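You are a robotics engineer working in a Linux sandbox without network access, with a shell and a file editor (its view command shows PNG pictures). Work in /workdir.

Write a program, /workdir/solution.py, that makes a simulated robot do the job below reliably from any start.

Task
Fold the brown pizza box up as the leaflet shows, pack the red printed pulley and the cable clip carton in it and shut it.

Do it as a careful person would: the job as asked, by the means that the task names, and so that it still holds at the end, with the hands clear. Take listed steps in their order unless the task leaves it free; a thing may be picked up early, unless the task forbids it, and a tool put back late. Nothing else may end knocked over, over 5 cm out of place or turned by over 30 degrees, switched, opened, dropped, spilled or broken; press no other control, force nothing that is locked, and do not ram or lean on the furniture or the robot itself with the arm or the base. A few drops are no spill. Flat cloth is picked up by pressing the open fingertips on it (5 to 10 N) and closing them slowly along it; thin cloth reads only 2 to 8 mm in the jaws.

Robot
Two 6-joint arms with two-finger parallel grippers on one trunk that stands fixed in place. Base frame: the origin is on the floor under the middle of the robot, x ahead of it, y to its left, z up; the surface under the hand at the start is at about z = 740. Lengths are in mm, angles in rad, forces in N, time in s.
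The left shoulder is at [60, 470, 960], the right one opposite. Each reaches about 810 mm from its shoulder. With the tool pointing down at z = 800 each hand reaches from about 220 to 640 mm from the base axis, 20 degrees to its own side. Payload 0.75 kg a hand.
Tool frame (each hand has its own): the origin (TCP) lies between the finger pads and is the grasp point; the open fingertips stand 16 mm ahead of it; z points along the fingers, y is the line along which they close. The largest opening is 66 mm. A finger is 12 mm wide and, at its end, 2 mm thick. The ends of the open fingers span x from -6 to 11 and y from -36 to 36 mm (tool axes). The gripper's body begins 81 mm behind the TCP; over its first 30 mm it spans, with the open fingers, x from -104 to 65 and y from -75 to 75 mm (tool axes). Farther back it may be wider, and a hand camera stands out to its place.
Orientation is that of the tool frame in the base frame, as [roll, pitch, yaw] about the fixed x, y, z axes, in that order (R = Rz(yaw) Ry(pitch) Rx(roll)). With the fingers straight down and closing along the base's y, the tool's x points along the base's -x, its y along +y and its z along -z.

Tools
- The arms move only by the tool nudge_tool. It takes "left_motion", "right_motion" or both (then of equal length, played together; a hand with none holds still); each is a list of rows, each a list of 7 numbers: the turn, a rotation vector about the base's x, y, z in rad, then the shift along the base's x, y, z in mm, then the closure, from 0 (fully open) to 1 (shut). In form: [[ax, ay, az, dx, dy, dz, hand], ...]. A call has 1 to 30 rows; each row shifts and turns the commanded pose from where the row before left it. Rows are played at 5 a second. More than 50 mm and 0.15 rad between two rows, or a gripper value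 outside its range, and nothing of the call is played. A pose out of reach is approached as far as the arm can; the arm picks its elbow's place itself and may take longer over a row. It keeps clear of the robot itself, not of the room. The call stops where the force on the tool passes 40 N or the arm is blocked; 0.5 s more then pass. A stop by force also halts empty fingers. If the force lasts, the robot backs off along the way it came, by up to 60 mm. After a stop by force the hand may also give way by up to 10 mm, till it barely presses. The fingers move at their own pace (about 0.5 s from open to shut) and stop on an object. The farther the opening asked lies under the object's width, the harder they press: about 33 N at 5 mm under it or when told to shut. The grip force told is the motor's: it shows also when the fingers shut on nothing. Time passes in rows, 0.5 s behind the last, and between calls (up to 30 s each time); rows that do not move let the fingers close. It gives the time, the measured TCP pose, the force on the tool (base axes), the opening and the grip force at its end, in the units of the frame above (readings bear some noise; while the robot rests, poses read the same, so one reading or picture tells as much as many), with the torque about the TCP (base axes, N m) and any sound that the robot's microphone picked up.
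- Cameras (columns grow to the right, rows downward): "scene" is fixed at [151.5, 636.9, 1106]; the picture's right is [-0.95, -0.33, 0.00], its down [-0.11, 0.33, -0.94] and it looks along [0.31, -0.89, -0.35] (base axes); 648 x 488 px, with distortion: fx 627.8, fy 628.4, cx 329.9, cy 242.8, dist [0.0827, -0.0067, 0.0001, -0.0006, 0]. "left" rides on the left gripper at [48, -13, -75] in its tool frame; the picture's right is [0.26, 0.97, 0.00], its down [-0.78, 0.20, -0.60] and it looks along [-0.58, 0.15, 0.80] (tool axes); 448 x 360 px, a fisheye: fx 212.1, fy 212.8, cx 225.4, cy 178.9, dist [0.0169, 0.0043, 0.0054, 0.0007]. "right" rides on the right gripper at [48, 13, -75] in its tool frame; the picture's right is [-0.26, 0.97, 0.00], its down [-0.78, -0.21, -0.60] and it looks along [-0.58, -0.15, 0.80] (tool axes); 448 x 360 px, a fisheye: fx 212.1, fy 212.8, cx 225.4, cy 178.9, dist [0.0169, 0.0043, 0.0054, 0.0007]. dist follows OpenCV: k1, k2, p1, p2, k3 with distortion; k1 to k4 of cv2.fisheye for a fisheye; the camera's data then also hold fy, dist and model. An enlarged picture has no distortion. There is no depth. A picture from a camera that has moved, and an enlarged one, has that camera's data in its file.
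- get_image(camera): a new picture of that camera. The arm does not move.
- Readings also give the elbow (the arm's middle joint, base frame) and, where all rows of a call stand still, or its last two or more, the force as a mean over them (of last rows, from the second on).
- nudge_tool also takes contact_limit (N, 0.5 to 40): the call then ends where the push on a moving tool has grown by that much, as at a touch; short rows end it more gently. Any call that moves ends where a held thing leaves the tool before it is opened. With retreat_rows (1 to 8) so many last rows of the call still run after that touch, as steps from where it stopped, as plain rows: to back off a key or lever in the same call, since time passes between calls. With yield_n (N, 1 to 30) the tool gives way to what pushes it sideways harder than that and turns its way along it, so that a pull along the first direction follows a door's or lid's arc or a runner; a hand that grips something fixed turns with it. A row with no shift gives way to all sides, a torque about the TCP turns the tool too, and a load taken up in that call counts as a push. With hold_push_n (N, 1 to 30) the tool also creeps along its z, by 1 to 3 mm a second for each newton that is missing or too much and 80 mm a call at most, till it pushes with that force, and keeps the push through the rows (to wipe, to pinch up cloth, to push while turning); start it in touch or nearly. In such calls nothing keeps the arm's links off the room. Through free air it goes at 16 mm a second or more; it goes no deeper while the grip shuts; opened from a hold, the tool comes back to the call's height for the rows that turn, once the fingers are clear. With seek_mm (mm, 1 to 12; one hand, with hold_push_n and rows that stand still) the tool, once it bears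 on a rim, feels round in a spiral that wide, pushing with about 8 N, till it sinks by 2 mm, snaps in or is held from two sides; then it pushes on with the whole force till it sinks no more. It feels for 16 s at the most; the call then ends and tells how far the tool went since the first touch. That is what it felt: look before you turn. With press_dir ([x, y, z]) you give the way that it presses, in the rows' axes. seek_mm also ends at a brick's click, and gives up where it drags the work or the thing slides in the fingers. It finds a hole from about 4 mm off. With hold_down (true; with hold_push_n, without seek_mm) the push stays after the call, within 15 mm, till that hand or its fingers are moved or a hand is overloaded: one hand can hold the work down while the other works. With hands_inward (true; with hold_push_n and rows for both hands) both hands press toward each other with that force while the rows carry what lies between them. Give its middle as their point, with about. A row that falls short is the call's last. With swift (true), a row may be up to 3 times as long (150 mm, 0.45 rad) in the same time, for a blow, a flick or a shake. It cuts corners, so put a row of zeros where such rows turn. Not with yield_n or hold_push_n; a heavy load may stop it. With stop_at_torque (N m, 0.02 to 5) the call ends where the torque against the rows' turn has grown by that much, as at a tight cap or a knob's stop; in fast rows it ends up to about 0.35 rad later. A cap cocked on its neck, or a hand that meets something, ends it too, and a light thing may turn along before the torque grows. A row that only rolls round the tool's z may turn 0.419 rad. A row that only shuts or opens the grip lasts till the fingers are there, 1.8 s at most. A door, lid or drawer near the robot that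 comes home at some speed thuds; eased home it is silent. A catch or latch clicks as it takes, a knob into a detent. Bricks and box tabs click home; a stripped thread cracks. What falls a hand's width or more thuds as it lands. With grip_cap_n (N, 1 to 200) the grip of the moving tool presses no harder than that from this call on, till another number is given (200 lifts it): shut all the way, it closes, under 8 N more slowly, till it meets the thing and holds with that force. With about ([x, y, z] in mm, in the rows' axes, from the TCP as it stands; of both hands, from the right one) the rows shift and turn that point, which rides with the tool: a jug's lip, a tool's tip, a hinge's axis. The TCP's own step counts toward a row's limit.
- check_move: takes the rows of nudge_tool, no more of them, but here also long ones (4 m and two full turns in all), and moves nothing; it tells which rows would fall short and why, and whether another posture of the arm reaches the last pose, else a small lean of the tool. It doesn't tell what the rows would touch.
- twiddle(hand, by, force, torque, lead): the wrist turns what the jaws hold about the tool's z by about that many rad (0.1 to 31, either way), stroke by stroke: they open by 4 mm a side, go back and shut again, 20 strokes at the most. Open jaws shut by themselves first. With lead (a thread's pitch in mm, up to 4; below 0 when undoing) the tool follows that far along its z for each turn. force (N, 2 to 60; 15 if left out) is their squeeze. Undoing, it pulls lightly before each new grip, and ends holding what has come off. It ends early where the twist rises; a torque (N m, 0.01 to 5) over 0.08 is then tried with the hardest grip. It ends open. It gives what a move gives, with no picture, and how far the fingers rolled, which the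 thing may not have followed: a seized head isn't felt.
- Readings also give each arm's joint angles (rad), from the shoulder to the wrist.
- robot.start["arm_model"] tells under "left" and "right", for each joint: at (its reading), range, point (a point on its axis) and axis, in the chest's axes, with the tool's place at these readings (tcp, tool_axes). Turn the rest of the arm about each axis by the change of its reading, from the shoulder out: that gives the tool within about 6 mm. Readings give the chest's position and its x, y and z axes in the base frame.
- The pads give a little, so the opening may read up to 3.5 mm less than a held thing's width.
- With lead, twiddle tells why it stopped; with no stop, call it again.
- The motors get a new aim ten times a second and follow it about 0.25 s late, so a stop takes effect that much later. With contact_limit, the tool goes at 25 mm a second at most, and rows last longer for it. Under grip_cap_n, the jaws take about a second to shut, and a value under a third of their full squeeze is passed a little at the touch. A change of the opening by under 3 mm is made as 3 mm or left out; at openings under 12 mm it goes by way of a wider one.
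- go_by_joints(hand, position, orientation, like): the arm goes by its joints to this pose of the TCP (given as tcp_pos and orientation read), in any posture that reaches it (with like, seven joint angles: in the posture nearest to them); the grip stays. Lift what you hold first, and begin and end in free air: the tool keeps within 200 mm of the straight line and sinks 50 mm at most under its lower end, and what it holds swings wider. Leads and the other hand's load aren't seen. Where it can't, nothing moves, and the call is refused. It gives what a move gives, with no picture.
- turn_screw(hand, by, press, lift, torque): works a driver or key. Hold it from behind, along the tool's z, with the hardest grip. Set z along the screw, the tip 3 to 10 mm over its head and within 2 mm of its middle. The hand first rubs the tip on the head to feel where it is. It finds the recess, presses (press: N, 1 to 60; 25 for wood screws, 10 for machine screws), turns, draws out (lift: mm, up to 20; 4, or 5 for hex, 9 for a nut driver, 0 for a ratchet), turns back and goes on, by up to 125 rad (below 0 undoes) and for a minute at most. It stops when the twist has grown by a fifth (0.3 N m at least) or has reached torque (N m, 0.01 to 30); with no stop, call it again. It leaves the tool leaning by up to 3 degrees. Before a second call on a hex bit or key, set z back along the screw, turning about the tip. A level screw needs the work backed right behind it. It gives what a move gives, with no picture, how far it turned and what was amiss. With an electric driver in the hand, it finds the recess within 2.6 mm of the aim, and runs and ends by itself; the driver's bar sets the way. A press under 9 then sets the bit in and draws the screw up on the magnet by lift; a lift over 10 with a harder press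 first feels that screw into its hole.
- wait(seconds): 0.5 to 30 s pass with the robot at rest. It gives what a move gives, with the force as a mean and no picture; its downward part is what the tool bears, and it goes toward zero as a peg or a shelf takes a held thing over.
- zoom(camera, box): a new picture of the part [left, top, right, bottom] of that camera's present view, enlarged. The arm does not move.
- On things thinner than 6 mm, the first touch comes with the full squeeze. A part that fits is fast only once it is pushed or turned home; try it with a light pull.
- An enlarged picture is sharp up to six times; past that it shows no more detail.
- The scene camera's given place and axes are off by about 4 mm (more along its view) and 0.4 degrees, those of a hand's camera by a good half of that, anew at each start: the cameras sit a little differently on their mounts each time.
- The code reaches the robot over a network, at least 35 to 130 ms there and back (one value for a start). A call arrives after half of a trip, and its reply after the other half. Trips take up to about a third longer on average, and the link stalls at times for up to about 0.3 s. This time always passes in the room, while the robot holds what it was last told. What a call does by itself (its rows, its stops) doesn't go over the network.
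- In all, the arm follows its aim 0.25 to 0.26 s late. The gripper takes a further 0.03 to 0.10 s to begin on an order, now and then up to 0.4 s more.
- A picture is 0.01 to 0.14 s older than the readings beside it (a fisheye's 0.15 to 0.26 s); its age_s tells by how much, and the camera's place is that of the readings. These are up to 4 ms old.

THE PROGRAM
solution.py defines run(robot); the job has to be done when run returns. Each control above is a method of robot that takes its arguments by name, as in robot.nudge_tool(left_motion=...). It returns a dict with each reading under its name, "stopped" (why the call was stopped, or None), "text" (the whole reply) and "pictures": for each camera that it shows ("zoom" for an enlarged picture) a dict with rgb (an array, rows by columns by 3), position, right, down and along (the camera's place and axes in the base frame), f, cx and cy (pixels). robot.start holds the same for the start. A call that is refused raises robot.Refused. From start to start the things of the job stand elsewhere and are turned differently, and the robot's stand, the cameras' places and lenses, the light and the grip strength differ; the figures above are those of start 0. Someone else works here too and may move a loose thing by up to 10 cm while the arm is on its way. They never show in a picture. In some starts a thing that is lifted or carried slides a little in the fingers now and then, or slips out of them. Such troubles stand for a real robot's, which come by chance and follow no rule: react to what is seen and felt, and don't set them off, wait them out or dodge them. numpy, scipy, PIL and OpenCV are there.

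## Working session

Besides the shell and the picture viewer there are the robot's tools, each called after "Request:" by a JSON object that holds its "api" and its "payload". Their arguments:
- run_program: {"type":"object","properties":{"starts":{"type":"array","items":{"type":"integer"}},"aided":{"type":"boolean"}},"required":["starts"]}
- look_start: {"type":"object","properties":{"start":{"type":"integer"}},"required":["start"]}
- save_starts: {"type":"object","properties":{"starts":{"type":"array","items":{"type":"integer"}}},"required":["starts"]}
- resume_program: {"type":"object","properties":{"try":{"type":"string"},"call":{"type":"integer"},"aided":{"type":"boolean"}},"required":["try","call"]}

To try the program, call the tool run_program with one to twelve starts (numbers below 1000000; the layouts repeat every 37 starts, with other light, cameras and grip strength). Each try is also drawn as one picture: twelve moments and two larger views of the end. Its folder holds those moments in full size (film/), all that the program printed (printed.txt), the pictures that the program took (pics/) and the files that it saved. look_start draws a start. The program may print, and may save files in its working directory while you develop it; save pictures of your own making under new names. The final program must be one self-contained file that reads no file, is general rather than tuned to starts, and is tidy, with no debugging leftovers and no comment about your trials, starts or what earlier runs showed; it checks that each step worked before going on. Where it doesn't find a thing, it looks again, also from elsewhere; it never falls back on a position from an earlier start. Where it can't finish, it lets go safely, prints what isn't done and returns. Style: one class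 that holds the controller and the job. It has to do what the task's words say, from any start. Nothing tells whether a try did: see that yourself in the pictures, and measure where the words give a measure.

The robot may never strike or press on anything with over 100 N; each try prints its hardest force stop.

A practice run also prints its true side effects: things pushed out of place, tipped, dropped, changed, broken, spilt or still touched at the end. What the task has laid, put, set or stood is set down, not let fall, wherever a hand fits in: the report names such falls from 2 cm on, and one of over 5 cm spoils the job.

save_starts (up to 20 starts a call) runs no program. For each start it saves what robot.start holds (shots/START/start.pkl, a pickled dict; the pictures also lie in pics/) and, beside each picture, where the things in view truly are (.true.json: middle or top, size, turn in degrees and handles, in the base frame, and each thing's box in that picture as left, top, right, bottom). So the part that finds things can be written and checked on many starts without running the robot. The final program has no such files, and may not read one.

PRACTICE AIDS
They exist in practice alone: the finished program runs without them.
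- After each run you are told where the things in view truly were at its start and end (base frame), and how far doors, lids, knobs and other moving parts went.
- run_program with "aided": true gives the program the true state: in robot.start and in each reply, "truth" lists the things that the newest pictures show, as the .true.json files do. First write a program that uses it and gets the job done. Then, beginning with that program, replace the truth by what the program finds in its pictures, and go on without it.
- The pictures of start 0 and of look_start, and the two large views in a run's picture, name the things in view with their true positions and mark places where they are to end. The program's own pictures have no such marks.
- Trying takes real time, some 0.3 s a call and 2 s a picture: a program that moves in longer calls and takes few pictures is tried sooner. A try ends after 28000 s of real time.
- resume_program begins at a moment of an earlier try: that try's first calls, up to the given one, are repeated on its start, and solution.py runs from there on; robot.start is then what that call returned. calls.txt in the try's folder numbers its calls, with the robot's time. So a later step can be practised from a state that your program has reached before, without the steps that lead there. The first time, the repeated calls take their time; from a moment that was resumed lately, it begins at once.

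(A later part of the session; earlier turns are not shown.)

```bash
    def fold_flap(self):
        self.bring(self.lid_place())
        view_from = self.aim((-10, -335, 120), attitude(-60, -5, -25), SPAN)
        self.move({"right": [view_from]}, free=True)
        self.fold_up("flap", "right", -15, attitude(-5, -28, -5), 112, 0, ((20, -202), attitude(-65, 0, 32)), view_from)

    def fold_back(self):
        """Set the back ears square, so that they leave room for the back wall, and raise that wall."""
        self.bring(self.lid_place())
        view_from = self.aim((0, -190, 120), attitude(-90, 0, -35), SPAN)
        self.move({"left": [self.aim((0, -100, 130), attitude(-45, 0, 25)),
                            self.aim((0, 25, 110), attitude(0, 0, 27))]}, free=True)
        self.hold("left", (0, 25), attitude(0, 0, 27))
        self.fold_ears("back", "right", attitude(-90, 0, -35), 155, 8, 86, view_from)
        self.move({"right": [self.aim((0, -250, 130), attitude(-45, 0, -35), SPAN),
                             self.aim((0, -340, 100), attitude(0, 0, -33), 30)]}, free=True)
        self.read_crease(self.look("right"), "flap", 20, 90)
        self.doubts = [{"back": back, "lid": lid} for back, lid in ((44, 16), (20, 5), (10, 45))]
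        self.raise_back()
        self.let_go("left")
        self.judge([self.picture(hand) for hand in HANDS], self.doubts)
        if self.angle("back") < 28:
            raise Trouble("the back wall does not stand")

    def pack(self, name):
        """Fetch a thing with the nearer hand and set it down in the box, whose lid is turned toward the robot."""
        self.bring((max(340, self.room.near + 110), 0, -90))
        for _ in range(6):
            place = self.search(name)
            hand = "left" if place[1] > 0 else "right"
            if self.in_box(place):
                place = self.draw(name, hand, place, carry(self.box_frame(), (0, max(0, ITEMS[name].slot), 0))[:2])
            elif np.linalg.norm(self.to_shoulder(hand, place)) > 575 or place[0] < 500:
                place = self.draw(name, hand, place, np.array([512, OUTWARD[hand] * max(140, abs(place[1]))]))
            if place is not None and self.put_in(name, hand, place):
                return
        raise Trouble(f"the {name} can't be taken")

    def bring_lid_over(self):
        """The right hand pushes the lid over while the left holds the box; then they change roles."""
        def on_lid(back, lid, reach=80, force=0.0, off=0.0):
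            return self.on_lid(back, lid, reach, attitude(0, 0, -60), force=force, along=-force / 2, off=off)

        steep, (back, lid, flap) = attitude(0, 0, 50), (self.angle(panel) for panel in ("back", "lid", "flap"))
        self.move({"left": [self.aim((0, 80, z), steep) for z in (90, 62)]}, free=True)
        self.touch_down("left", 52, 12)
        for track in ([on_lid(back, lid, reach, off=off) for reach, off in ((190, 60), (110, 40), (80, 10))],
                      [on_lid(up, max(over, lid), force=2)
                       for up, over in ((55, 18), (65, 22), (75, 26), (85, 30), (90, 35))],
                      [on_lid(90, over, force=2) for over in (max(42, lid), max(50, lid), 56)]):
            self.move({"right": track}, free=True)
        self.move({"left": [self.shifted("left"), self.aim((0, 125, 70), steep),
                            self.aim((0, 125, 165), attitude(0, 0, 25), SPAN)]}, free=True)
        self.expect({"back": 90, "lid": 56}, 3)
        self.expect({"flap": flap}, 6)
        self.loosen(slice(0, 3), [2, 6, 1])
        self.look("left")
        lid, flap = self.angle("back") + self.angle("lid") - 89, self.angle("flap")
        self.move({"left": [raised(self.astride(lid, flap, off=4), z) for z in (25, 8)]}, free=True)
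        self.move({"left": [self.astride(over, flap, off=4) for over in np.linspace(lid, max(lid + 4, 64), 3)]},
                  free=True)
        self.move({"right": [on_lid(90, 56, off=15), self.aim((0, -100, 90), attitude(0, 0, -55)),
                             self.aim((0, -108, 46), attitude(0, 0, -45))]}, free=True)
        self.move({"right": [self.on_back(1, stride=6)]})

    def tuck_flap(self):
        """Bend the flap well in, then lower the lid till the flap's edge is behind the front wall."""
        def play(stages, spare):
            for lid, flap, reach, force in stages:
                force = np.clip(force - spare, 0, 5)
                self.press_on({"left": [self.astride(lid, flap, reach, force)], "right": [self.on_back(1 + force)]})
                if self.opening("left") > self.arms["left"].width + 7:
                    raise Trouble("a finger has slid off the flap")
                spare += self.lag("left") @ self.folded(back=89, lid=lid)["lid"][:3, 1] / 6
            return spare

        spare = play([(64, 70, 27, 1), (64, 83, 27, 2), (64, 95, 27, 3), (64, 106, 27, 3.5)], 0)
        for more in (0, 6, 12):
            play([(65, 113 + more, 27, 3.5), (70.5, 113 + more, 27, 3.5), (75.5, 112 + more, 26, 3.5),
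                  (79.5, 107 + more, 25, 3)], spare)
            if self.lag("left")[2] < 5:
                return
        raise Trouble("the flap does not go in")

    def shut_lid(self):
        """Bring the lid over with its wings and its flap inside, press it home and see that it stays."""
        behind = attitude(0, 0, -45)
        if self.angle("back") + self.angle("lid") < 150:
            self.bring((380, 60, 0))
            self.move({"left": [self.aim((0, 90, 130), attitude(0, 0, 25), SPAN)],
                       "right": [self.aim((-40, -290, 150), behind, SPAN)]}, free=True)
            self.loosen([CREASE["back"], CREASE["lid"]], [3, 3])
            self.look("left")
            self.doubts = [{"back": back, "lid": lid, "flap": flap}
                           for back, lid, flap in ((88, 92, 88), (88, 84, 85), (51, 35, 68), (51, 52, 55))]
            self.bring_lid_over()
            self.tuck_flap()
            for stage in ((80, 40, 35), (82, 20, 43), (84, 0, 40)):
                self.press_on({"left": [self.on_top(*stage)], "right": [self.on_back(2)]})
        else:
            self.move({"left": [raised(self.on_top(84, 0, 30, 0), z) for z in (60, 0)]}, free=True)
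        self.press_on({"left": [self.on_top(87, 0, 30, 2)]})
        self.move({"left": [self.on_top(90, 0, 30, 2.5)] * 3})
        height = self.tip("left", -1)[2]
        self.dwell(6)
        self.move({"left": [self.shifted("left", 8 * EZ, stride=4), self.shifted("left", 60 * EZ),
                            self.aim((0, 170, 200), attitude(0, 0, 25), SPAN)],
                   "right": [self.shifted("right", (0, -25, 5)), self.aim((0, -230, 120), behind, SPAN)]}, free=True)
        self.loosen(slice(0, 3), [4, 6, 2])
        if self.judge([self.picture(hand) for hand in HANDS], self.doubts) > 1 or height > 58:
            raise Trouble("the lid is not shut")

    # ------------------------------------------------------------------ the whole job

    def withdraw(self):
        """Stop pushing, let go, and draw each hand back along its own axis."""
        with suppress(Trouble):
            self.move({hand: [self.shifted(hand)] * 2 for hand in HANDS})
        for hand in reversed(HANDS):
            with suppress(Trouble):
                self.move({hand: [self.shifted(hand, width=min(SPAN, self.opening(hand) + 14))] * 3}, grip_cap_n=200)
            for _ in range(5):
                if self.tip(hand)[2] < 160:
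                    with suppress(Trouble):
                        backward = -self.box_frame()[:3, :3].T @ self.pose(hand)[:3, 2]
                        self.move({hand: [self.shifted(hand, 50 * backward, stride=17)]})

    def attempt(self, what, step, *arguments):
        """Do a step; after a trouble, clear the hands, find the box anew and try again. Tells whether it is done."""
        self.doubts = []
        for tries in range(TRIES):
            try:
                if tries and self.room:
                    self.survey(self.state[2] + np.arange(-40, 41, 20))
                step(*arguments)
                return True
            except Trouble as trouble:
                print(f"Trouble in trying to {what}: {trouble}")
                self.withdraw()
        return False

    def steps(self):
        return [("find the blank", self.find_blank),
                *((f"fold the {side} wall up", self.fold_wall, side) for side in ("far", "near")),
                ("fold the back ears in", self.fold_back_ears),
                ("fold the front ears in", self.fold_front_ears),
                ("fold the front wall up", self.fold_front),
                ("lock the inner wall's tabs", self.lock_front),
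                *((f"fold the {side} wing in", self.fold_wing, side) for side in ("far", "near")),
                ("fold the flap in", self.fold_flap),
                ("fold the back wall up", self.fold_back),
                *((f"pack the {name}", self.pack, name) for name in ITEMS),
                ("shut the lid", self.shut_lid)]

    def work(self):
        for hand in HANDS:
            self.fit_fingers(self.prepared(hand, self.reading["pictures"][hand]))
        steps = self.steps()
        for index, step in enumerate(steps):
            if not self.attempt(*step):
                print("Not done:", ", ".join(what for what, *_ in steps[index:]))
                return
        print("The box is folded, packed and shut.")


def run(robot):
    Job(robot).work()
E
python3 - <<'E'
from ed import *
rep('dry.py','''        try: j.attempt(*step)
        except Trouble as t: print('FAILED',what,t); break''','''        if not j.attempt(what,*step): print('FAILED',what); break''')
rep('full.py',"        j.attempt(*step)\n","        if not j.attempt(what,*step): P.log('!! GAVE UP',what); break\n")
rep('full.py',"if START in (75,77):","if globals().get('HALF'):")
E
(python3 dry.py; python3 dry.py S; python3 reg.py) | diff - /tmp/base.txt && echo SAME; for f in p?_*.py; do awk -v f=$f 'length>120 {print f":"NR":"$0}' $f; done
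```

```text
SAME
p4_job.py:46:        """To catch a panel's free edge: waypoints for the finger and the holding hand, the panel's length, the finger."""
```

```bash
cd /workdir/dev; wc -l p1_head.py p2_motion.py p3_vision.py p4_job.py p5_pack.py p6_run.py; awk 'length>120 {print FILENAME": "FNR": "length}' p[1-6]_*.py; cat p1_head.py p2_motion.py
```

```text
  212 p1_head.py
  186 p2_motion.py
  349 p3_vision.py
  237 p4_job.py
   91 p5_pack.py
  368 p6_run.py
 1443 total
p4_job.py: 46: 122
"""Fold the pizza box as its leaflet shows, pack the pulley and the carton, and shut it.

The hand cameras follow the box by fitting a jointed model of its blank to their pictures; the same fit
calibrates the arms. Card springs back, so each panel is bent well past the angle at which it is to stand.

Lengths are in mm, forces in N, the angles of creases and attitudes in degrees. The box frame has its origin
under the middle of the box's floor, X toward the far side wall and Y toward the front wall.
"""
import re
from contextlib import suppress
from itertools import product
from types import SimpleNamespace

import cv2
import numpy as np
from scipy.spatial.transform import Rotation

HANDS = ("left", "right")
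OTHER = {"left": "right", "right": "left"}
OUTWARD = {"left": 1, "right": -1}
TABLE = 740.0
CARD = 2.6
EX, EY, EZ = np.eye(3)

# The arms: joints in use, their dead band from friction (rad) and their stiffness (N mm / rad).
JOINTS = [0, 1, 3, 4, 5, 6]
DEAD_BAND = np.array([3.0, 11.5, 7.0, 3.0, 4.0, 2.0]) * 1e-3
STIFFNESS = np.array([65.0, 240.0, 380.0, 50.0, 120.0, 40.0]) * 1e3
WRIST, LEAST_BEND = 4, 0.1

SPAN = 66.0                         # the jaws' widest opening
TIP = np.array([4.0, 0.0, 16.0])    # the fingertips in the tool frame
HOLD, SHOVE = 23.0, 15.0            # the forces that hold the card down and that catch a panel's edge
GOOD_FIT = 0.55                     # the share of the model's outline that must lie on the picture's edges
TRIES = 5


def mirrored(half):
    return half + [(-x, y) for x, y in reversed(half)]


# The blank lying flat: panel -> parent, a point of its crease, the axis that folds it up, its outline.
PANELS = {
    "floor": (None, (0, 0), EZ, mirrored([(81.5, -86.6), (81.5, 86.6)])),
    "front": ("floor", (0, 86.6), EX, mirrored([(81.5, 86.6), (81.5, 135.6)])),
    "rim": ("front", (0, 135.6), EX, mirrored([(78.7, 135.6), (78.7, 142.5)])),
    "inner": ("rim", (0, 142.5), EX, mirrored([(78.7, 142.5), (75.5, 189.1), (61.5, 189.1), (60, 192),
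                                               (28.5, 192), (27, 189.1)])),
    "back": ("floor", (0, -86.6), -EX, mirrored([(81.5, -135.7), (81.5, -86.6)])),
    "lid": ("back", (0, -135.7), -EX, mirrored([(77.4, -298.7), (77.4, -135.7)])),
    "flap": ("lid", (0, -298.7), -EX, mirrored([(60.5, -339), (72, -298.7)])),
}
SIDES = {"near": -1, "far": 1}
for _side, _sign in SIDES.items():
    for _part, _parent, _crease, _axis, _outline in (
        ("wall", "floor", (81.5, 0), -_sign * EY, [(81.5, -83.3), (130.5, -83.3), (130.5, 83.3), (81.5, 83.3)]),
        ("front ear", _side + " wall", (0, 83.3), EX,
         [(84.5, 83.3), (128.5, 83.3), (128.5, 122.3), (118, 142.6), (84.5, 142.6)]),
        ("back ear", _side + " wall", (0, -83.3), -EX,
         [(84.5, -140.3), (118.5, -140.3), (128.5, -120.5), (128.5, -83.3), (84.5, -83.3)]),
        ("wing", "lid", (77.4, 0), -_sign * EY,
         [(77.4, -290.9), (118, -276.4), (118, -187.4), (110, -171), (100, -156), (89, -146.5), (77.4, -141.8)]),
    ):
        PANELS[f"{_side} {_part}"] = (_parent, (_sign * _crease[0], _crease[1]), _axis,
                                      [(_sign * x, y) for x, y in _outline][::_sign])

# The things to pack: the colour channel that marks them and how far it stands out, their outline, the white
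# part of their top, their width in the jaws and their place along Y in the box.
ITEM_HEIGHT = 17.0
ITEMS = {
    "pulley": SimpleNamespace(channel=0, levels=(0.5, 0.8), label=None, width=48, slot=14,
                              outline=[(24 * np.cos(a), 24 * np.sin(a)) for a in np.arange(16) * np.pi / 8]),
    "carton": SimpleNamespace(channel=2, levels=(0.2, 0.36), outline=mirrored([(21, -35), (21, 35)]),
                              label=[(-21, -35), (7, -35), (7, 35), (-21, 35)], width=42, slot=-46),
}

# The estimate: the box's x, y and yaw, each crease's angle, and for each hand the offsets of its joints
# and of its camera on the mount. The last six numbers take up the play of the arm in a single picture.
CREASE = {name: 2 + index for index, name in enumerate(PANELS) if index}
OFFSETS = {"left": slice(17, 23), "right": slice(29, 35)}
MOUNT = {"left": slice(23, 29), "right": slice(35, 41)}
PLAY = slice(41, 47)


class Trouble(Exception):
    """A step that can't be finished."""


class Slip(Trouble):
    """Something has left the fingers."""


def unit(v):
    v = np.asarray(v, float)
    return v / np.linalg.norm(v)


def spin(vector):
    return cv2.Rodrigues(np.asarray(vector, float))[0]


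def turn(axis, degrees):
    return spin(np.asarray(axis, float) * np.radians(degrees))


def rotvec(matrix):
    return Rotation.from_matrix(matrix).as_rotvec()


def frame(rotation=np.eye(3), position=(0, 0, 0)):
    pose = np.eye(4)
    pose[:3, :3], pose[:3, 3] = rotation, position
    return pose


def carry(pose, points):
    """Points given in a pose's own frame, in the frame that holds the pose."""
    return np.asarray(points, float) @ pose[:3, :3].T + pose[:3, 3]


def nudged(pose, twist):
    """A pose shifted by the first three numbers and turned by the last three."""
    return frame(spin(twist[3:]) @ pose[:3, :3], pose[:3, 3] + twist[:3])


def raised(waypoint, height):
    return SimpleNamespace(**{**vars(waypoint), "pose": nudged(waypoint.pose, np.r_[height * EZ, 0, 0, 0])})


def twist_between(a, b):
    return np.r_[b[:3, 3] - a[:3, 3], rotvec(b[:3, :3] @ a[:3, :3].T)]


def attitude(yaw, lean_x=0.0, lean_y=0.0):
    """Fingers down, closing along Y turned by yaw, the wrist leaning toward +X and +Y (degrees)."""
    return turn(EX, -lean_y) @ turn(EY, lean_x) @ turn(EZ, yaw) @ np.diag([-1.0, 1.0, -1.0])


def project(lens, points):
    """Pixels of points given in the axes of a fisheye camera."""
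    radius = np.hypot(points[..., 0], points[..., 1]) + 1e-9
    angle = np.arctan2(radius, points[..., 2])
    bent = angle * np.polyval([*lens["dist"][3::-1], 1], angle ** 2) / radius
    return points[..., :2] * bent[..., None] * (lens["f"], lens["fy"]) + (lens["cx"], lens["cy"])


def sample(image, pixels):
    pixels = np.clip(pixels, -9, 2000).astype(np.float32)
    return cv2.remap(image, pixels[..., 0], pixels[..., 1], cv2.INTER_LINEAR)


def strongest_step(image, usable, pixels, normals, reach, least, most=np.inf):
    """Along each normal, how far off the image drops most steeply, and whether that is a clear edge."""
    offsets = np.arange(-reach - 2, reach + 2.01, 0.5)
    line = pixels[:, None] + normals[:, None] * offsets[:, None]
    values, valid = sample(image, line), sample(usable, line) > 0.99
    drop = (values[:, :-6] - values[:, 6:]) * (valid[:, :-6] & valid[:, 3:-3] & valid[:, 6:])
    drop[drop > most] = 0
    nearness = 1 - 0.3 * (offsets[4:-4] / reach) ** 2
    best, row = (drop[:, 1:-1] * nearness).argmax(1) + 1, np.arange(len(pixels))
    before, peak, after = drop[row, best - 1], drop[row, best], drop[row, best + 1]
    fine = np.clip(0.25 * (before - after) / np.minimum(before - 2 * peak + after, -1e-6), -0.5, 0.5)
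    return offsets[best + 3] + fine, (peak > least) & (before > 0) & (after > 0)


def climb(score, start, steps, scales):
    """Step each number up and down, in ever smaller steps, as long as the score grows."""
    best, value = np.array(start, float), score(start)
    for scale in scales:
        for _ in range(8):
            before = value
            for step in np.diag(steps)[np.flatnonzero(steps)] * scale:
                for trial in (best + step, best - step):
                    gained = score(trial)
                    if gained > value:
                        best, value = trial, gained
                        break
            if value == before:
                break
    return best


def painted(shape, polygons):
    mask = np.zeros(shape, np.uint8)
    for polygon in np.round(polygons * 8).astype(np.int32):
        cv2.fillPoly(mask, [polygon], 1, shift=3)
    return mask


def ring(outline, count=48):
    """A fixed number of points round an outline, its corners among them."""
    corners = np.array([*outline, outline[0]], float)
    steps = np.minimum(np.arange(count) / (count // len(outline)), len(outline))
    return np.column_stack([np.interp(steps, np.arange(len(corners)), values) for values in corners.T])


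def along_outline(outline, step):
    """Points along a counter-clockwise outline, with their tangents and outward normals."""
    outline, found = np.array(outline, float), []
    for a, b in zip(outline, np.roll(outline, -1, 0)):
        length = np.linalg.norm(b - a)
        if length > 8:
            count, (tx, ty) = max(1, int(length / step)), (b - a) / length
            for share in (np.arange(count) + 0.5) / count:
                found.append([[*(a + (b - a) * share), CARD / 2], [tx, ty, 0], [ty, -tx, 0]])
    return np.array(found).reshape(-1, 3, 3)


GROUND = frame(position=TABLE * EZ)
RINGS = {name: ring(panel[3]) for name, panel in PANELS.items()}
EDGES = {name: along_outline(panel[3], 6) for name, panel in PANELS.items()}


class Job:
    """The control of both arms, the estimate of the box, and the steps of the job."""

    def __init__(self, robot):
        self.robot = robot
        self.reading = robot.start
        self.arms = {hand: self.make_arm(hand) for hand in HANDS}
        self.start_estimate()
        self.bearing, self.clicks, self.room, self.doubts = np.zeros(3), 0, None, []
        self.locked = self.settled = False
        for hand, arm in self.arms.items():
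            arm.goal = self.pose(hand)

    # ------------------------------------------------------------------ the arms

    def make_arm(self, hand):
        model, chest = self.reading["arm_model"][hand], np.array(self.reading["chest position"])
        axes = np.array(model["axis"])[JOINTS]
        home = np.array(model["at"])[JOINTS]
        tool = Rotation.from_matrix(np.array(model["tool_axes"]).T).as_matrix()
        limits = np.array(model["range"])[JOINTS]
        limits[WRIST, 0] = LEAST_BEND
        return SimpleNamespace(
            home=home, limits=limits, points=np.array(model["point"])[JOINTS] + chest,
            axes=axes / np.linalg.norm(axes, axis=1)[:, None], tool=frame(tool, np.array(model["tcp"]) + chest),
            joints=home, command=self.read_pose(hand), goal=None, heading=np.zeros(6), bias=np.zeros(6),
            push=np.zeros(3), width=SPAN)

    def read_pose(self, hand):
        rotation = Rotation.from_euler("xyz", self.reading[hand + "_orientation"]).as_matrix()
        return frame(rotation, self.reading[hand + "_tcp_pos"])

    def read_joints(self, hand):
        return np.array(self.reading[hand + "_joint angles"])[JOINTS]

    def force(self, hand):
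        return np.array(self.reading[hand + "_force"])

    def opening(self, hand):
        return self.reading[hand + "_gripper_width"]

    def forward(self, hand, joints):
        """The tool's pose and Jacobian at these joint angles."""
        arm, pose, axes, points = self.arms[hand], np.eye(4), [], []
        for axis, point, angle in zip(arm.axes, arm.points, joints - arm.home):
            axes.append(pose[:3, :3] @ axis)
            points.append(carry(pose, point))
            rotation = spin(axis * angle)
            pose = pose @ frame(rotation, point - rotation @ point)
        pose, axes = pose @ arm.tool, np.array(axes)
        return pose, np.vstack([np.cross(axes, pose[:3, 3] - points).T, axes.T])

    def inverse(self, hand, pose, joints):
        """Joint angles for a pose, sought from the given ones; their Jacobian; what is missing in mm."""
        scale = np.array([1, 1, 1, 200, 200, 200.0])
        for _ in range(30):
            now, jacobian = self.forward(hand, joints)
            error = twist_between(now, pose) * scale
            if np.abs(error).max() < 0.02:
                break
            weighted = jacobian * scale[:, None]
            step = np.linalg.solve(weighted.T @ weighted + 9 * np.eye(6), weighted.T @ error)
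            joints = joints + step * min(1, 0.3 / np.abs(step).max())
        return joints, jacobian, np.abs(error).max()

    def to_shoulder(self, hand, place):
        """The level way from a place in the base frame to a hand's shoulder."""
        return self.arms[hand].points[0][:2] - np.asarray(place)[..., :2]

    def pose(self, hand):
        """Where the tool truly is, by its reading and the offsets found for its joints."""
        jacobian = self.forward(hand, self.read_joints(hand))[1]
        return nudged(self.read_pose(hand), jacobian @ self.joint_offsets(hand))

    def tip(self, hand, finger=0):
        """A fingertip (finger -1 or 1), or the point between both, in the box frame."""
        point = TIP + EY * finger * self.opening(hand) / 2
        return carry(np.linalg.inv(self.box_frame()) @ self.pose(hand), point)

    def aim(self, point, rotation, width=0.0, finger=0, stride=45.0, push=(0, 0, 0), base=None):
        """A waypoint that brings a fingertip to a point of the box frame, pushing with a force."""
        base = self.box_frame() if base is None else base
        position = np.asarray(point, float) - rotation @ (TIP + EY * finger * width / 2)
        return SimpleNamespace(pose=base @ frame(rotation, position), width=width, stride=stride,
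                               push=base[:3, :3] @ np.asarray(push, float))

    def shifted(self, hand, shift=(0, 0, 0), width=None, stride=45.0, push=(0, 0, 0)):
        """A waypoint at the hand's present goal, shifted along the box frame's axes."""
        arm, axes = self.arms[hand], self.box_frame()[:3, :3]
        return SimpleNamespace(pose=nudged(arm.goal, np.r_[axes @ shift, 0, 0, 0]), stride=stride,
                               width=arm.width if width is None else width, push=axes @ np.asarray(push, float))

    def rows_for(self, hand, waypoints):
        """The rows that take a hand through the waypoints, each with the arm's state after it."""
        arm, rows = SimpleNamespace(**vars(self.arms[hand])), []
        for point in waypoints:
            start, start_push, way = arm.goal, arm.push, twist_between(arm.goal, point.pose)
            count = int(max(1, np.ceil(np.linalg.norm(way[:3]) / point.stride - 0.01),
                            np.ceil(np.linalg.norm(way[3:]) / 0.13)))
            for share in np.arange(1, count + 1) / count:
                pose = nudged(start, way * share)
                joints, jacobian, missing = self.inverse(hand, pose, arm.joints)
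                if missing > 3 or (joints < arm.limits[:, 0]).any() or (joints > arm.limits[:, 1]).any():
                    raise Trouble(f"the {hand} hand can't reach {pose[:3, 3].round()}")
                arm.heading = np.clip(arm.heading + (joints - arm.joints) / 0.0015, -1, 1)
                arm.joints, arm.goal, arm.push = joints, pose, start_push + (point.push - start_push) * share
                lead = arm.bias + DEAD_BAND * arm.heading - self.joint_offsets(hand)
                lead = lead + jacobian[:3].T @ arm.push / STIFFNESS
                command = self.forward(hand, joints + lead)[0] @ np.linalg.inv(self.forward(hand, joints)[0]) @ pose
                step = twist_between(arm.command, command)
                parts = int(max(1, np.ceil(np.linalg.norm(step[:3]) / 49.5), np.ceil(np.linalg.norm(step[3:]) / 0.148)))
                for _ in range(parts):
                    arm.command, arm.width = nudged(arm.command, step / parts), point.width
                    row = [*(step[3:] / parts), *(step[:3] / parts), 1 - point.width / SPAN]
                    rows.append(([float(value) for value in row], dict(vars(arm))))
        return rows

    def move(self, tracks, free=False, **options):
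        """Play waypoints (hand -> list) together. A hand that ends in free air learns how far it sags."""
        plans = {hand: self.rows_for(hand, waypoints) for hand, waypoints in tracks.items()}
        count = max(map(len, plans.values()))
        for plan in plans.values():
            plan += [([0.0] * 6 + plan[-1][0][6:], plan[-1][1])] * (count - len(plan))
        for first in range(0, count, 30):
            motion = {hand + "_motion": [row for row, _ in plan[first:first + 30]] for hand, plan in plans.items()}
            try:
                self.reading, self.settled = self.robot.nudge_tool(**motion, **options), False
            except self.robot.Refused as refusal:
                raise Trouble(f"a move was refused: {refusal}") from refusal
            for hand, plan in plans.items():
                vars(self.arms[hand]).update(plan[:first + 30][-1][1])
            self.clicks += self.reading["text"].count("click")
            if self.reading["stopped"]:
                for hand in HANDS:
                    self.start_afresh(hand)
                raise (Slip if "left the tool" in self.reading["stopped"] else Trouble)(self.reading["stopped"])
            shortfall = max(map(float, re.findall(r"short by ([\d.]+) mm", self.reading["text"])), default=0)
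            if shortfall > 5 + max(np.linalg.norm(self.arms[hand].push) for hand in tracks):
                raise Trouble("a hand fell short of its way")
        for hand in tracks if free else ():
            if np.linalg.norm(self.force(hand)) < 12:
                self.learn_sag(hand)

    def dwell(self, seconds):
        if seconds:
            self.reading, self.settled = self.robot.wait(seconds=seconds), True

    def press_on(self, tracks):
        """Move to single waypoints even if card slides out from between the fingers, which ends a call."""
        for _ in range(3):
            with suppress(Slip):
                return self.move(tracks)
        return self.move(tracks)

    def start_afresh(self, hand):
        """After a stop the robot's command is the measured pose."""
        arm = self.arms[hand]
        arm.command, arm.goal, arm.joints = self.read_pose(hand), self.pose(hand), self.read_joints(hand)
        arm.heading, arm.push = np.zeros(6), np.zeros(3)

    def learn_sag(self, hand):
        """Lead the joints by what the hand has missed its goal by."""
        arm = self.arms[hand]
        jacobian = self.forward(hand, arm.joints)[1] * np.array([1, 1, 1, 200, 200, 200.0])[:, None]
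        error = twist_between(self.pose(hand), arm.goal) * [1, 1, 1, 200, 200, 200]
        change = np.linalg.solve(jacobian.T @ jacobian + 900 * np.eye(6), jacobian.T @ error)
        arm.bias = np.clip(arm.bias + 0.7 * change, -0.04, 0.04)

    def lag(self, hand):
        """How far the tool is from its goal, along the box frame's axes."""
        return self.box_frame()[:3, :3].T @ (self.pose(hand)[:3, 3] - self.arms[hand].goal[:3, 3])

    def touch_down(self, hand, height, push, finger=0):
        """Lower a fingertip onto a surface at about this height of the box frame and keep pushing on it."""
        arm, before, feel = self.arms[hand], self.force(hand)[2], (0, 0, -4)
        slope = np.abs(arm.goal[2, 0]) * 8.5
        gap = self.tip(hand, finger)[2] - self.lag(hand)[2] - height - slope - 1
        self.move({hand: [self.shifted(hand, (0, 0, -gap), stride=12), self.shifted(hand, (0, 0, -gap), push=feel)]})
        for _ in range(8):
            if self.force(hand)[2] - before > 5:
                arm.goal, arm.joints, arm.heading = self.pose(hand), self.read_joints(hand), np.zeros(6)
                self.move({hand: [self.shifted(hand, push=-push * EZ)] * 4})
                return self.tip(hand, finger)[2]
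            self.move({hand: [self.shifted(hand, (0, 0, -2), push=feel)]})
        raise Trouble(f"the {hand} hand finds nothing to bear on")
```

```bash
cd /workdir/dev; cat p4_job.py p5_pack.py
```

```text
    # ------------------------------------------------------------------ folding

    def hold(self, hand, point, rotation):
        """Press the card onto the table with a shut hand."""
        self.move({hand: [self.aim((*point, z), rotation) for z in (75, 14)]}, free=True)
        self.touch_down(hand, CARD, 16)
        self.bearing = -16 * EZ
        for force in (HOLD + 6, HOLD):
            self.bearing = self.bearing + self.box_frame()[:3, :3].T @ self.force(hand) - force * EZ
            self.move({hand: [self.shifted(hand, push=self.bearing)] * 4})

    def let_go(self, hand):
        self.move({hand: [self.shifted(hand), self.shifted(hand, (0, 0, 75))]})

    def leaning(self, hand, places):
        """An attitude in the base frame that leans toward the shoulder as far as it takes to reach these places."""
        ways, least = self.to_shoulder(hand, places), 15
        way = ways[np.linalg.norm(ways, axis=1).argmax()]
        lean = max(least, np.degrees(np.arcsin(np.clip((np.linalg.norm(way) - 550) / 216, 0, 0.62))))
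        way = unit(way) if lean > least else unit(way * (0, 1))
        return turn(np.cross(EZ, (*way, 0)), lean) @ attitude(-90)

    def drag(self, target, spots):
        """Slide the box to x, y and yaw under both hands, which bear on these spots of it."""
        def at(hand, point, push=(0, 0, 0)):
            return self.aim(point, rotations[hand], push=push, base=GROUND)

        start = self.state[:3].copy()
        distance = np.linalg.norm((target - start) * (1, 1, 3))
        stages = [self.box_frame(place) for place in np.linspace(start, target, int(distance / 12) + 2)]
        paths = {hand: np.array([carry(stage, (*spot, -TABLE)) for stage in stages]) for hand, spot in spots.items()}
        rotations = {hand: self.leaning(hand, path) for hand, path in paths.items()}
        self.move({hand: [at(hand, path[0] + z * EZ) for z in (90, 16)] for hand, path in paths.items()}, free=True)
        tracks = {}
        for hand, path in paths.items():
            self.touch_down(hand, CARD, 7)
            path = path + self.arms[hand].goal[:3, 3] - at(hand, path[0]).pose[:3, 3]
            pull = 2.5 * (path[-1] - path[0]) / max(np.linalg.norm(path[-1] - path[0]), 10)
            tracks[hand] = [at(hand, point, pull - 7 * EZ) for point in (*path[1:], path[-1])]
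            tracks[hand] += [at(hand, path[-1] + z * EZ, -down * EZ) for z, down in ((0, 5), (0, 5), (6, 0), (40, 0))]
        self.move(tracks)
        self.state[:3] = target

    def hook(self, panel, hand, level, rotation):
        """To catch a panel's free edge: waypoints for the finger and the holding hand, the panel's length, the finger."""
        _, crease, axis, outline = PANELS[panel]
        out = np.cross(EZ, axis)
        root = np.array([*crease, 0]) * np.abs(out) + level * np.abs(axis)
        finger = np.sign(rotation[:, 1] @ out)

        def at(reach, z, inward=0.0, down=0.0, stride=45.0, width=SPAN):
            return self.aim(root + reach * out + z * EZ, rotation, width, finger, stride, -inward * out - down * EZ)

        def brace(force):
            return self.shifted(OTHER[hand], push=force * out + self.bearing)

        return at, brace, (np.array(outline) @ out[:2]).max() - root @ out, finger

    def crack(self, panel, hand, level, rotation):
        """Shove a flat panel's edge and raise it till its crease gives, so that it stays a little off the table."""
        at, brace, length, finger = self.hook(panel, hand, level, rotation)
        self.move({hand: [at(length - 8, 75), at(length - 8, 20)]}, free=True)
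        self.look(hand)
        clearing = [at(length - 8, 11), at(length + 22, 10, stride=8)] if panel.startswith("far") else []
        self.move({hand: clearing + [at(length + 5, 10)]}, free=True)
        ground = self.touch_down(hand, 0, 9, finger)
        self.move({hand: [at(length, ground, SHOVE * share, 6) for share in (0.2, 0.4)]})
        down, shares = np.clip(15 - self.force(hand)[2], -4, 10), np.linspace(0.4, 1, 5)
        self.move({hand: [at(length, ground, SHOVE * share, down) for share in shares],
                   OTHER[hand]: [brace(0.56 * SHOVE * share ** 2) for share in shares]})
        start, goal, height = self.tip(hand, finger), 0.0, 0.0
        for step in range(7):
            goal += np.clip(0.6 * (0.39 * length - height), 2.5, 8) if step else 0.36 * length
            self.move({hand: [at(np.sqrt(length ** 2 - height ** 2) - 2, ground + goal, SHOVE, 0, 2.5)]})
            tip = self.tip(hand, finger)
            height = tip[2] - start[2]
            if height > 0.33 * length or np.linalg.norm((tip - start)[:2]) > 12:
                break
        angles = np.arcsin(np.clip(height / length, 0, 0.9)) * np.array([0.7, 0.5, 0.3, 0.15, 0.1, 0.1])
        forces = SHOVE * np.array([1, 0.9, 0.7, 0.5, 0.3, 0.1])
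        easing = [at(length * np.cos(a), ground + length * np.sin(a), force) for a, force in zip(angles, forces)]
        self.move({hand: easing + [at(length + 7, ground + 4)],
                   OTHER[hand]: [brace(0.56 * force) for force in (*forces, 0)]})
        self.expect({panel: 4}, 3)

    def bend(self, panel, hand, level, rotation, peak, dwell):
        """Reach under a panel's raised edge with one open finger and bend it over to the peak angle."""
        at, brace, length, finger = self.hook(panel, hand, level, rotation)
        first = np.radians(self.angle(panel))
        edge, ground = length * np.cos(first), max(length * np.sin(first) - 10, 0)
        above = [at(edge + 10, 75)] if self.tip(hand)[2] > 50 else []
        self.move({hand: above + [at(edge + 7, max(ground, 10))]}, free=True)
        ground = self.touch_down(hand, 0, 9, finger) if ground < 4 else ground
        reserve, firmness = length * np.sin(first) - ground, np.interp(self.angle(panel), [12, 25], [1, 0.3])
        self.move({hand: [at(edge, ground, firmness * force, 2) for force in (3, 6)]})
        angles = np.linspace(first, np.radians(70), 14)
        forces = firmness * np.interp(angles - first, np.radians([0, 15, 35, 55]), [8, 13, 11, 6])
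        rise = [at(length * np.cos(a) - 1, length * np.sin(a) - reserve, force) for a, force in zip(angles, forces)]
        self.move({hand: rise, OTHER[hand]: [brace(0.5 * force) for force in forces]})
        radius, half = length - 10, CARD / 2
        angles, widths = np.radians(np.linspace(75, peak, 8)), (SPAN, SPAN, 54, 42, 30, 30, 30, 30)
        over = [at(radius * np.cos(a) + half * np.sin(a), half + radius * np.sin(a) - half * np.cos(a),
                   5 * np.sin(a), -5 * np.cos(a), width=width) for a, width in zip(angles, widths)]
        self.move({hand: over, OTHER[hand]: [brace(0)]})
        self.dwell(dwell)
        self.move({hand: [at(0, length, width=30), at(30, length + 12, width=30), at(34, length + 40, width=30)]})

    def sweep_ear(self, ear, hand, rotation, peak, dwell):
        """Push a standing ear inward about its crease, low down so that its wall stays upright."""
        point = np.sign(PANELS[ear][3][0]) * (93, 128)
        finger = np.sign(rotation[0, 1] * point[0])
        corners = [(x, finger * y, -back) for back in (0, 30) for x in (-5 - 0.385 * back, 5 + 0.21 * back)
                   for y in (0.083 * back, 1.2 + 0.46 * back)]

        def at(angle, force=0.0, width=30):
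            pose = self.folded(**{ear: angle})[ear]
            standoff = (corners @ rotation.T @ pose[:3, 2]).max()
            return self.aim(carry(pose, (*point, -standoff)), rotation, width, finger, push=force * pose[:3, 2])

        start = at(self.angle(ear) - 26, width=48)
        self.move({hand: [raised(start, 60), raised(start, 12)]}, free=True)
        self.move({hand: [at(angle, 1) for angle in np.linspace(self.angle(ear) - 10, peak, 14)]})
        self.dwell(dwell)
        self.move({hand: [at(peak - 30), at(peak - 60), raised(at(peak - 65), 60)]})
        self.expect({ear: 0.59 * peak}, 6)

    def check_grip(self, hand, width, thing):
        if not max(0.8, width - 4) < self.opening(hand) < width + 4:
            raise Trouble(f"the {hand} hand has no proper hold of {thing}")

    def on_wall(self, z, width=0.0, x=-81.5, **options):
        """A waypoint at which the right hand has the near wall between its fingers."""
        return self.aim((x, 0, z), attitude(-90, 0, -25), width, **options)

    def hold_near_wall(self):
        """The right hand takes the near wall and keeps the box down by it, unless it does so already."""
        if 0.8 < self.opening("right") < 6:
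            return
        self.move({"left": [self.aim((0, 130, 130), attitude(-90, 0, 20), SPAN)],
                   "right": [self.aim((-40, -20, 110), attitude(-90, 0, -25), SPAN)]}, free=True)
        self.look("right")
        self.move({"right": [self.on_wall(z, SPAN, -88) for z in (85, 50)]}, free=True)
        self.move({"right": [self.on_wall(22, SPAN, -88)]}, free=True)
        self.move({"right": [self.on_wall(22, 40, -86), self.on_wall(22, 20, -83)] + [self.on_wall(22)] * 2})
        self.check_grip("right", CARD, "the near wall")
        self.move({"right": [self.on_wall(22, push=-15 * EZ)] * 2})
        self.expect({"near wall": 90}, 2)

    def on_inner(self, point, angles, rotation, width, finger, force=0.0, stride=45.0):
        """A waypoint at which a fingertip bears on the back of the inner wall, with the front's creases so bent."""
        pose = self.folded(**dict(zip(("front", "rim", "inner"), angles)))["inner"]
        return self.aim(carry(pose, (*point, 0)), rotation, width, finger, stride, force * pose[:3, 2])

    def raise_front(self, place):
        """Tilt the box and take it to a place, slip a finger under the inner wall, and push the front upright."""
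        def at(y, z, **options):
            return self.aim((-44, y, z), attitude(0, 0, 33), 44, 1, **options)

        self.move({"right": [self.on_wall(50, stride=8), self.on_wall(50, stride=12, base=self.box_frame(place))]})
        self.state[:3] = place
        self.move({"right": [self.on_wall(50)], "left": [at(205, 90), at(205, 18)]}, free=True)
        self.move({"left": [at(202, 11)]}, free=True)
        ground = self.touch_down("left", 0, 3, 1)
        self.move({"left": [at(y, ground + 3.5, stride=5) for y in (200, 178)]})
        self.move({"right": [self.on_wall(22, stride=5)] + [self.on_wall(22, push=-15 * EZ)] * 2})
        track = []
        for front in range(10, 91, 3):
            give, overlap = np.interp(front, [0, 20, 45], [0, 20, 12]), np.interp(front, [10, 40], [18, 14])
            _, y, z = carry(self.folded(front=front, rim=0.6 * give, inner=0.45 * give)["inner"], (0, 192, 0))
            slope = np.radians(max(52, front + 1.05 * give))
            push = np.interp(front, [10, 20, 60], [2.5, 4.5, 3]) * (turn(EX, front + 10) @ EZ)
            track.append(at(y - overlap * np.cos(slope), ground + z - overlap * np.sin(slope), push=push))
        self.move({"left": track})

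    def slide_box(self, place):
        """Take the box by its front wall and slide it to x, y and yaw."""
        grip, start = attitude(0, -12), self.state[:3].copy()
        self.move({"left": [self.aim((0, 83, z), grip, 40) for z in (100, 62)]}, free=True)
        self.move({"left": [self.aim((0, 83, 24), grip, 40)] * 3 + [self.aim((0, 83, 24), grip)] * 2})
        self.check_grip("left", 9, "the front wall")
        count = int(np.linalg.norm((place - start) * (1, 1, 3)) / 20) + 2
        stages = [self.box_frame(stage) for stage in np.linspace(start, place, count)]
        self.move({"left": [self.aim((0, 83, 27), grip, base=stage) for stage in stages]
                   + [self.aim((0, 83, 23), grip, base=stages[-1])]})
        self.state[:3] = place
        self.move({"left": [self.aim((0, 83, 23), grip, 30)] * 2 + [self.aim((0, 83, 75), grip, 30)]})

    def on_lid(self, back, lid, reach, rotation, width=0.0, force=0.0, along=0.0, off=0.0):
        """A waypoint at which the finger toward -Y bears on the lid's outside, this far from its crease."""
        pose = self.folded(back=back, lid=lid)["lid"]
        point = carry(pose, (0, -135.7 - reach, -off))
        return self.aim(point, rotation, width, -1, push=pose[:3, :3] @ (0, along, force))

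    def raise_back(self):
        """Lift the lid by its flap, pulling it taut so that the back crease gives, then push the back wall upright."""
        def on_flap(back, lid, flap, width=0.0, pull=0.0, depth=26):
            poses = self.folded(back=back, lid=lid, flap=flap)
            point, push = carry(poses["flap"], (0, -339 + depth, CARD / 2)), poses["lid"][:3, :3] @ (0, -1, 0.25)
            return self.aim(point, attitude(0, 0, back + lid + flap - 90), width, push=pull * push)

        def under(back, lid, force=0.0, reach=151):
            return self.on_lid(back, lid, reach, attitude(0, 0, -45 - back / 9), SPAN, force)

        flap = self.angle("flap") + 5
        self.move({"right": [on_flap(0, 0, flap, 30, depth=depth) for depth in (-40, -8)]}, free=True)
        self.move({"right": [on_flap(0, 0, flap, 30)] * 3 + [on_flap(0, 0, flap)] * 2})
        self.check_grip("right", CARD, "the flap")
        lifts = np.arange(2, 52, 4)
        bows, pulls = np.interp(lifts, [0, 25, 50], [0, 10, 5]), np.interp(lifts, [0, 14, 38, 50], [0, 9, 9, 3])
        self.move({"right": [on_flap(lift - bow, bow, flap - lift / 3, pull=pull)
                             for lift, bow, pull in zip(lifts, bows, pulls)]})
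        self.dwell(3)
        self.move({"right": [on_flap(back, 1, flap - back / 3) for back in (36, 26, 16)]
                   + [on_flap(16, 1, flap - 12, SPAN)] * 3 + [under(4, 0)]})
        self.move({"right": [under(back, 8, 1) for back in range(6, 91, 7)]
                   + [under(90, lid, 2) for lid in (14, 20, 26, 32)]})
        self.dwell(8)
        self.move({"right": [under(back, lid) for back, lid in ((90, 15), (75, 12), (60, 12), (45, 10))]
                   + [under(45, 10, reach=175), under(45, 5, reach=225)]})

    def astride(self, lid, flap, reach=27, force=0.0, off=0.0):
        """A waypoint with one fingertip on the lid and the other pushing its flap in, this far from the crease."""
        poses = self.folded(back=89, lid=lid, flap=flap)
        top, front = carry(poses["lid"], (0, -278, 0)), carry(poses["flap"], (0, -298.7 - reach, -off))
        _, ahead, up = front - top
        return self.aim((top + front) / 2, attitude(0, 0, np.degrees(np.arctan2(-up, ahead))), np.hypot(ahead, up),
                        push=poses["lid"][:3, :3] @ (0, force, 0))

    def on_top(self, lid, lean, width, push=1.0):
        """A waypoint at which the finger nearer to the back wall presses on the lid's free end."""
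        point = carry(self.folded(back=89, lid=lid)["lid"], (0, -278, 0))
        return self.aim(point, attitude(0, 0, lean), width, -1, 6, -push * EZ)

    def on_back(self, push, stride=45.0):
        """A waypoint at which the right hand bears on the top of the back wall from behind."""
        return self.aim((0, -88, 46), attitude(0, 0, -45), stride=stride, push=push * EY)

    # ------------------------------------------------------------------ packing

    def park(self, hand, x=510, y=190, z=160, lean=20):
        """Hold a hand over its own side of the table, with its camera toward the middle."""
        side = OUTWARD[hand]
        rotation = attitude(-90 * side, -lean, 0.5 * side * lean)
        self.move({hand: [self.aim((x, side * y, z), rotation, SPAN, base=GROUND)]}, free=True)

    def search(self, name):
        """Look for a thing from one place after another, also in the box."""
        for viewpoint in ((), (self.state[0], -30, 120, 8), (570, 220, 170, 25), (440, 140, 190, 6),
                          (360, 200, 190, 6), (540, 310, 190, 10)):
            found = []
            for hand in HANDS:
                self.park(hand, *viewpoint)
                found.append(self.find_item(self.picture(hand), name))
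                if viewpoint:
                    self.park(hand)
            quality, place = max(found, key=lambda match: match[0])
            if quality > 0.5:
                return place
        raise Trouble(f"the {name} is nowhere to be seen")

    def close_look(self, name, hand, place, rotation):
        """Hover near a thing and find it anew; None if it is not there."""
        hover = self.aim(rotation @ (22, 0, -60) + (*place[:2], ITEM_HEIGHT), rotation, SPAN, base=GROUND)
        self.move({hand: [raised(hover, 45), hover]}, free=True)
        quality, seen = self.find_item(self.picture(hand), name)
        least = 0.3 if self.in_box(place) else 0.55
        return seen if quality > least and np.linalg.norm(seen[:2] - place[:2]) < 40 else None

    def in_box(self, place):
        return np.abs(carry(np.linalg.inv(self.box_frame()), (*place[:2], 0))[:2]).max() < 75

    def reaching(self, hand, place):
        """An attitude in the base frame in which the fingers point away from the shoulder, toward a place."""
        way = -self.to_shoulder(hand, place)
        lean = np.interp(np.linalg.norm(way), [580, 722], [6, 42.5])
        return turn(EZ, np.degrees(np.arctan2(way[1], way[0]))) @ attitude(0, -lean)

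    def draw(self, name, hand, place, target):
        """Press on a thing and slide it to where the hand can take it from above; its new place, or None."""
        way = self.to_shoulder(hand, place)
        place = self.close_look(name, hand, place, self.reaching(hand, place[:2] + 45 * unit(way)))
        if place is None:
            return None
        off_middle = unit(way) * np.clip(np.linalg.norm(way) - 720, 0, 17)
        path = np.linspace(place[:2], target, int(np.linalg.norm(target - place[:2]) / 10) + 2) + off_middle
        first, pull = self.reaching(hand, path[0]), np.r_[2 * unit(target - place[:2]), -6]
        top = ITEM_HEIGHT + CARD * self.in_box(place)
        self.move({hand: [self.aim((*path[0], top + z), first, base=GROUND) for z in (28, 10)]}, free=True)
        height, track = self.touch_down(hand, top, 6), []
        if height < top - 5:
            self.let_go(hand)
            return None
        for point in path[1:]:
            rotation = self.reaching(hand, point)
            z = height + 5 * (abs(rotation[2, 0]) - abs(first[2, 0]))
            track.append(self.aim((*point, z), rotation, push=pull, base=GROUND))
        self.move({hand: track + [self.aim((*path[-1], z + up), rotation, push=-down * EZ, base=GROUND)
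                                  for up, down in ((0, 4), (6, 0), (60, 0))]})
        return np.r_[target, place[2]]

    def put_in(self, name, hand, place):
        """Take a thing from straight above and set it down on the box's floor; tells whether it is seen there."""
        item = ITEMS[name]
        for _ in range(2):
            place = self.close_look(name, hand, place, attitude(place[2] % 180 - 90 if item.label else 0))
            if place is None:
                return False
        grip, inside = attitude(place[2] % 180 - 90 if item.label else 0), attitude(90)

        def at(z, width, stride=45.0):
            return self.aim((*place[:2], z + CARD * self.in_box(place)), grip, width, stride=stride, base=GROUND)

        self.move({hand: [at(45, SPAN), at(28, SPAN)]}, free=True)
        self.move({hand: [at(5, SPAN, 8)] * 3}, free=True)
        self.move({hand: [at(5, 0)] * 6}, grip_cap_n=20)
        self.check_grip(hand, item.width, "the " + name)
        width = self.opening(hand)
        self.move({hand: [at(20, 0, 8), at(75, 0, 20), self.aim((0, item.slot, 75), inside, stride=25)]}, free=True)
        self.move({hand: [self.aim((0, item.slot, 18), inside, stride=15)]}, free=True)
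        self.move({hand: [self.aim((0, item.slot, 3 + CARD), inside, stride=4, push=-2 * EZ)] * 2})
        relief = max(self.lag(hand)[2], 0) * EZ
        release = [self.shifted(hand, relief, gap) for gap in (0, 0, width + 14, width + 14, width + 14)]
        away = [self.shifted(hand, 100 * EZ, width + 14, 20), self.aim((0, item.slot + 15, 110), inside, SPAN)]
        self.move({hand: release + away}, free=True, grip_cap_n=200)
        quality, place = self.find_item(self.picture(hand), name, CARD)
        self.park(hand)
        return quality > 0.4 and self.in_box(place)
```

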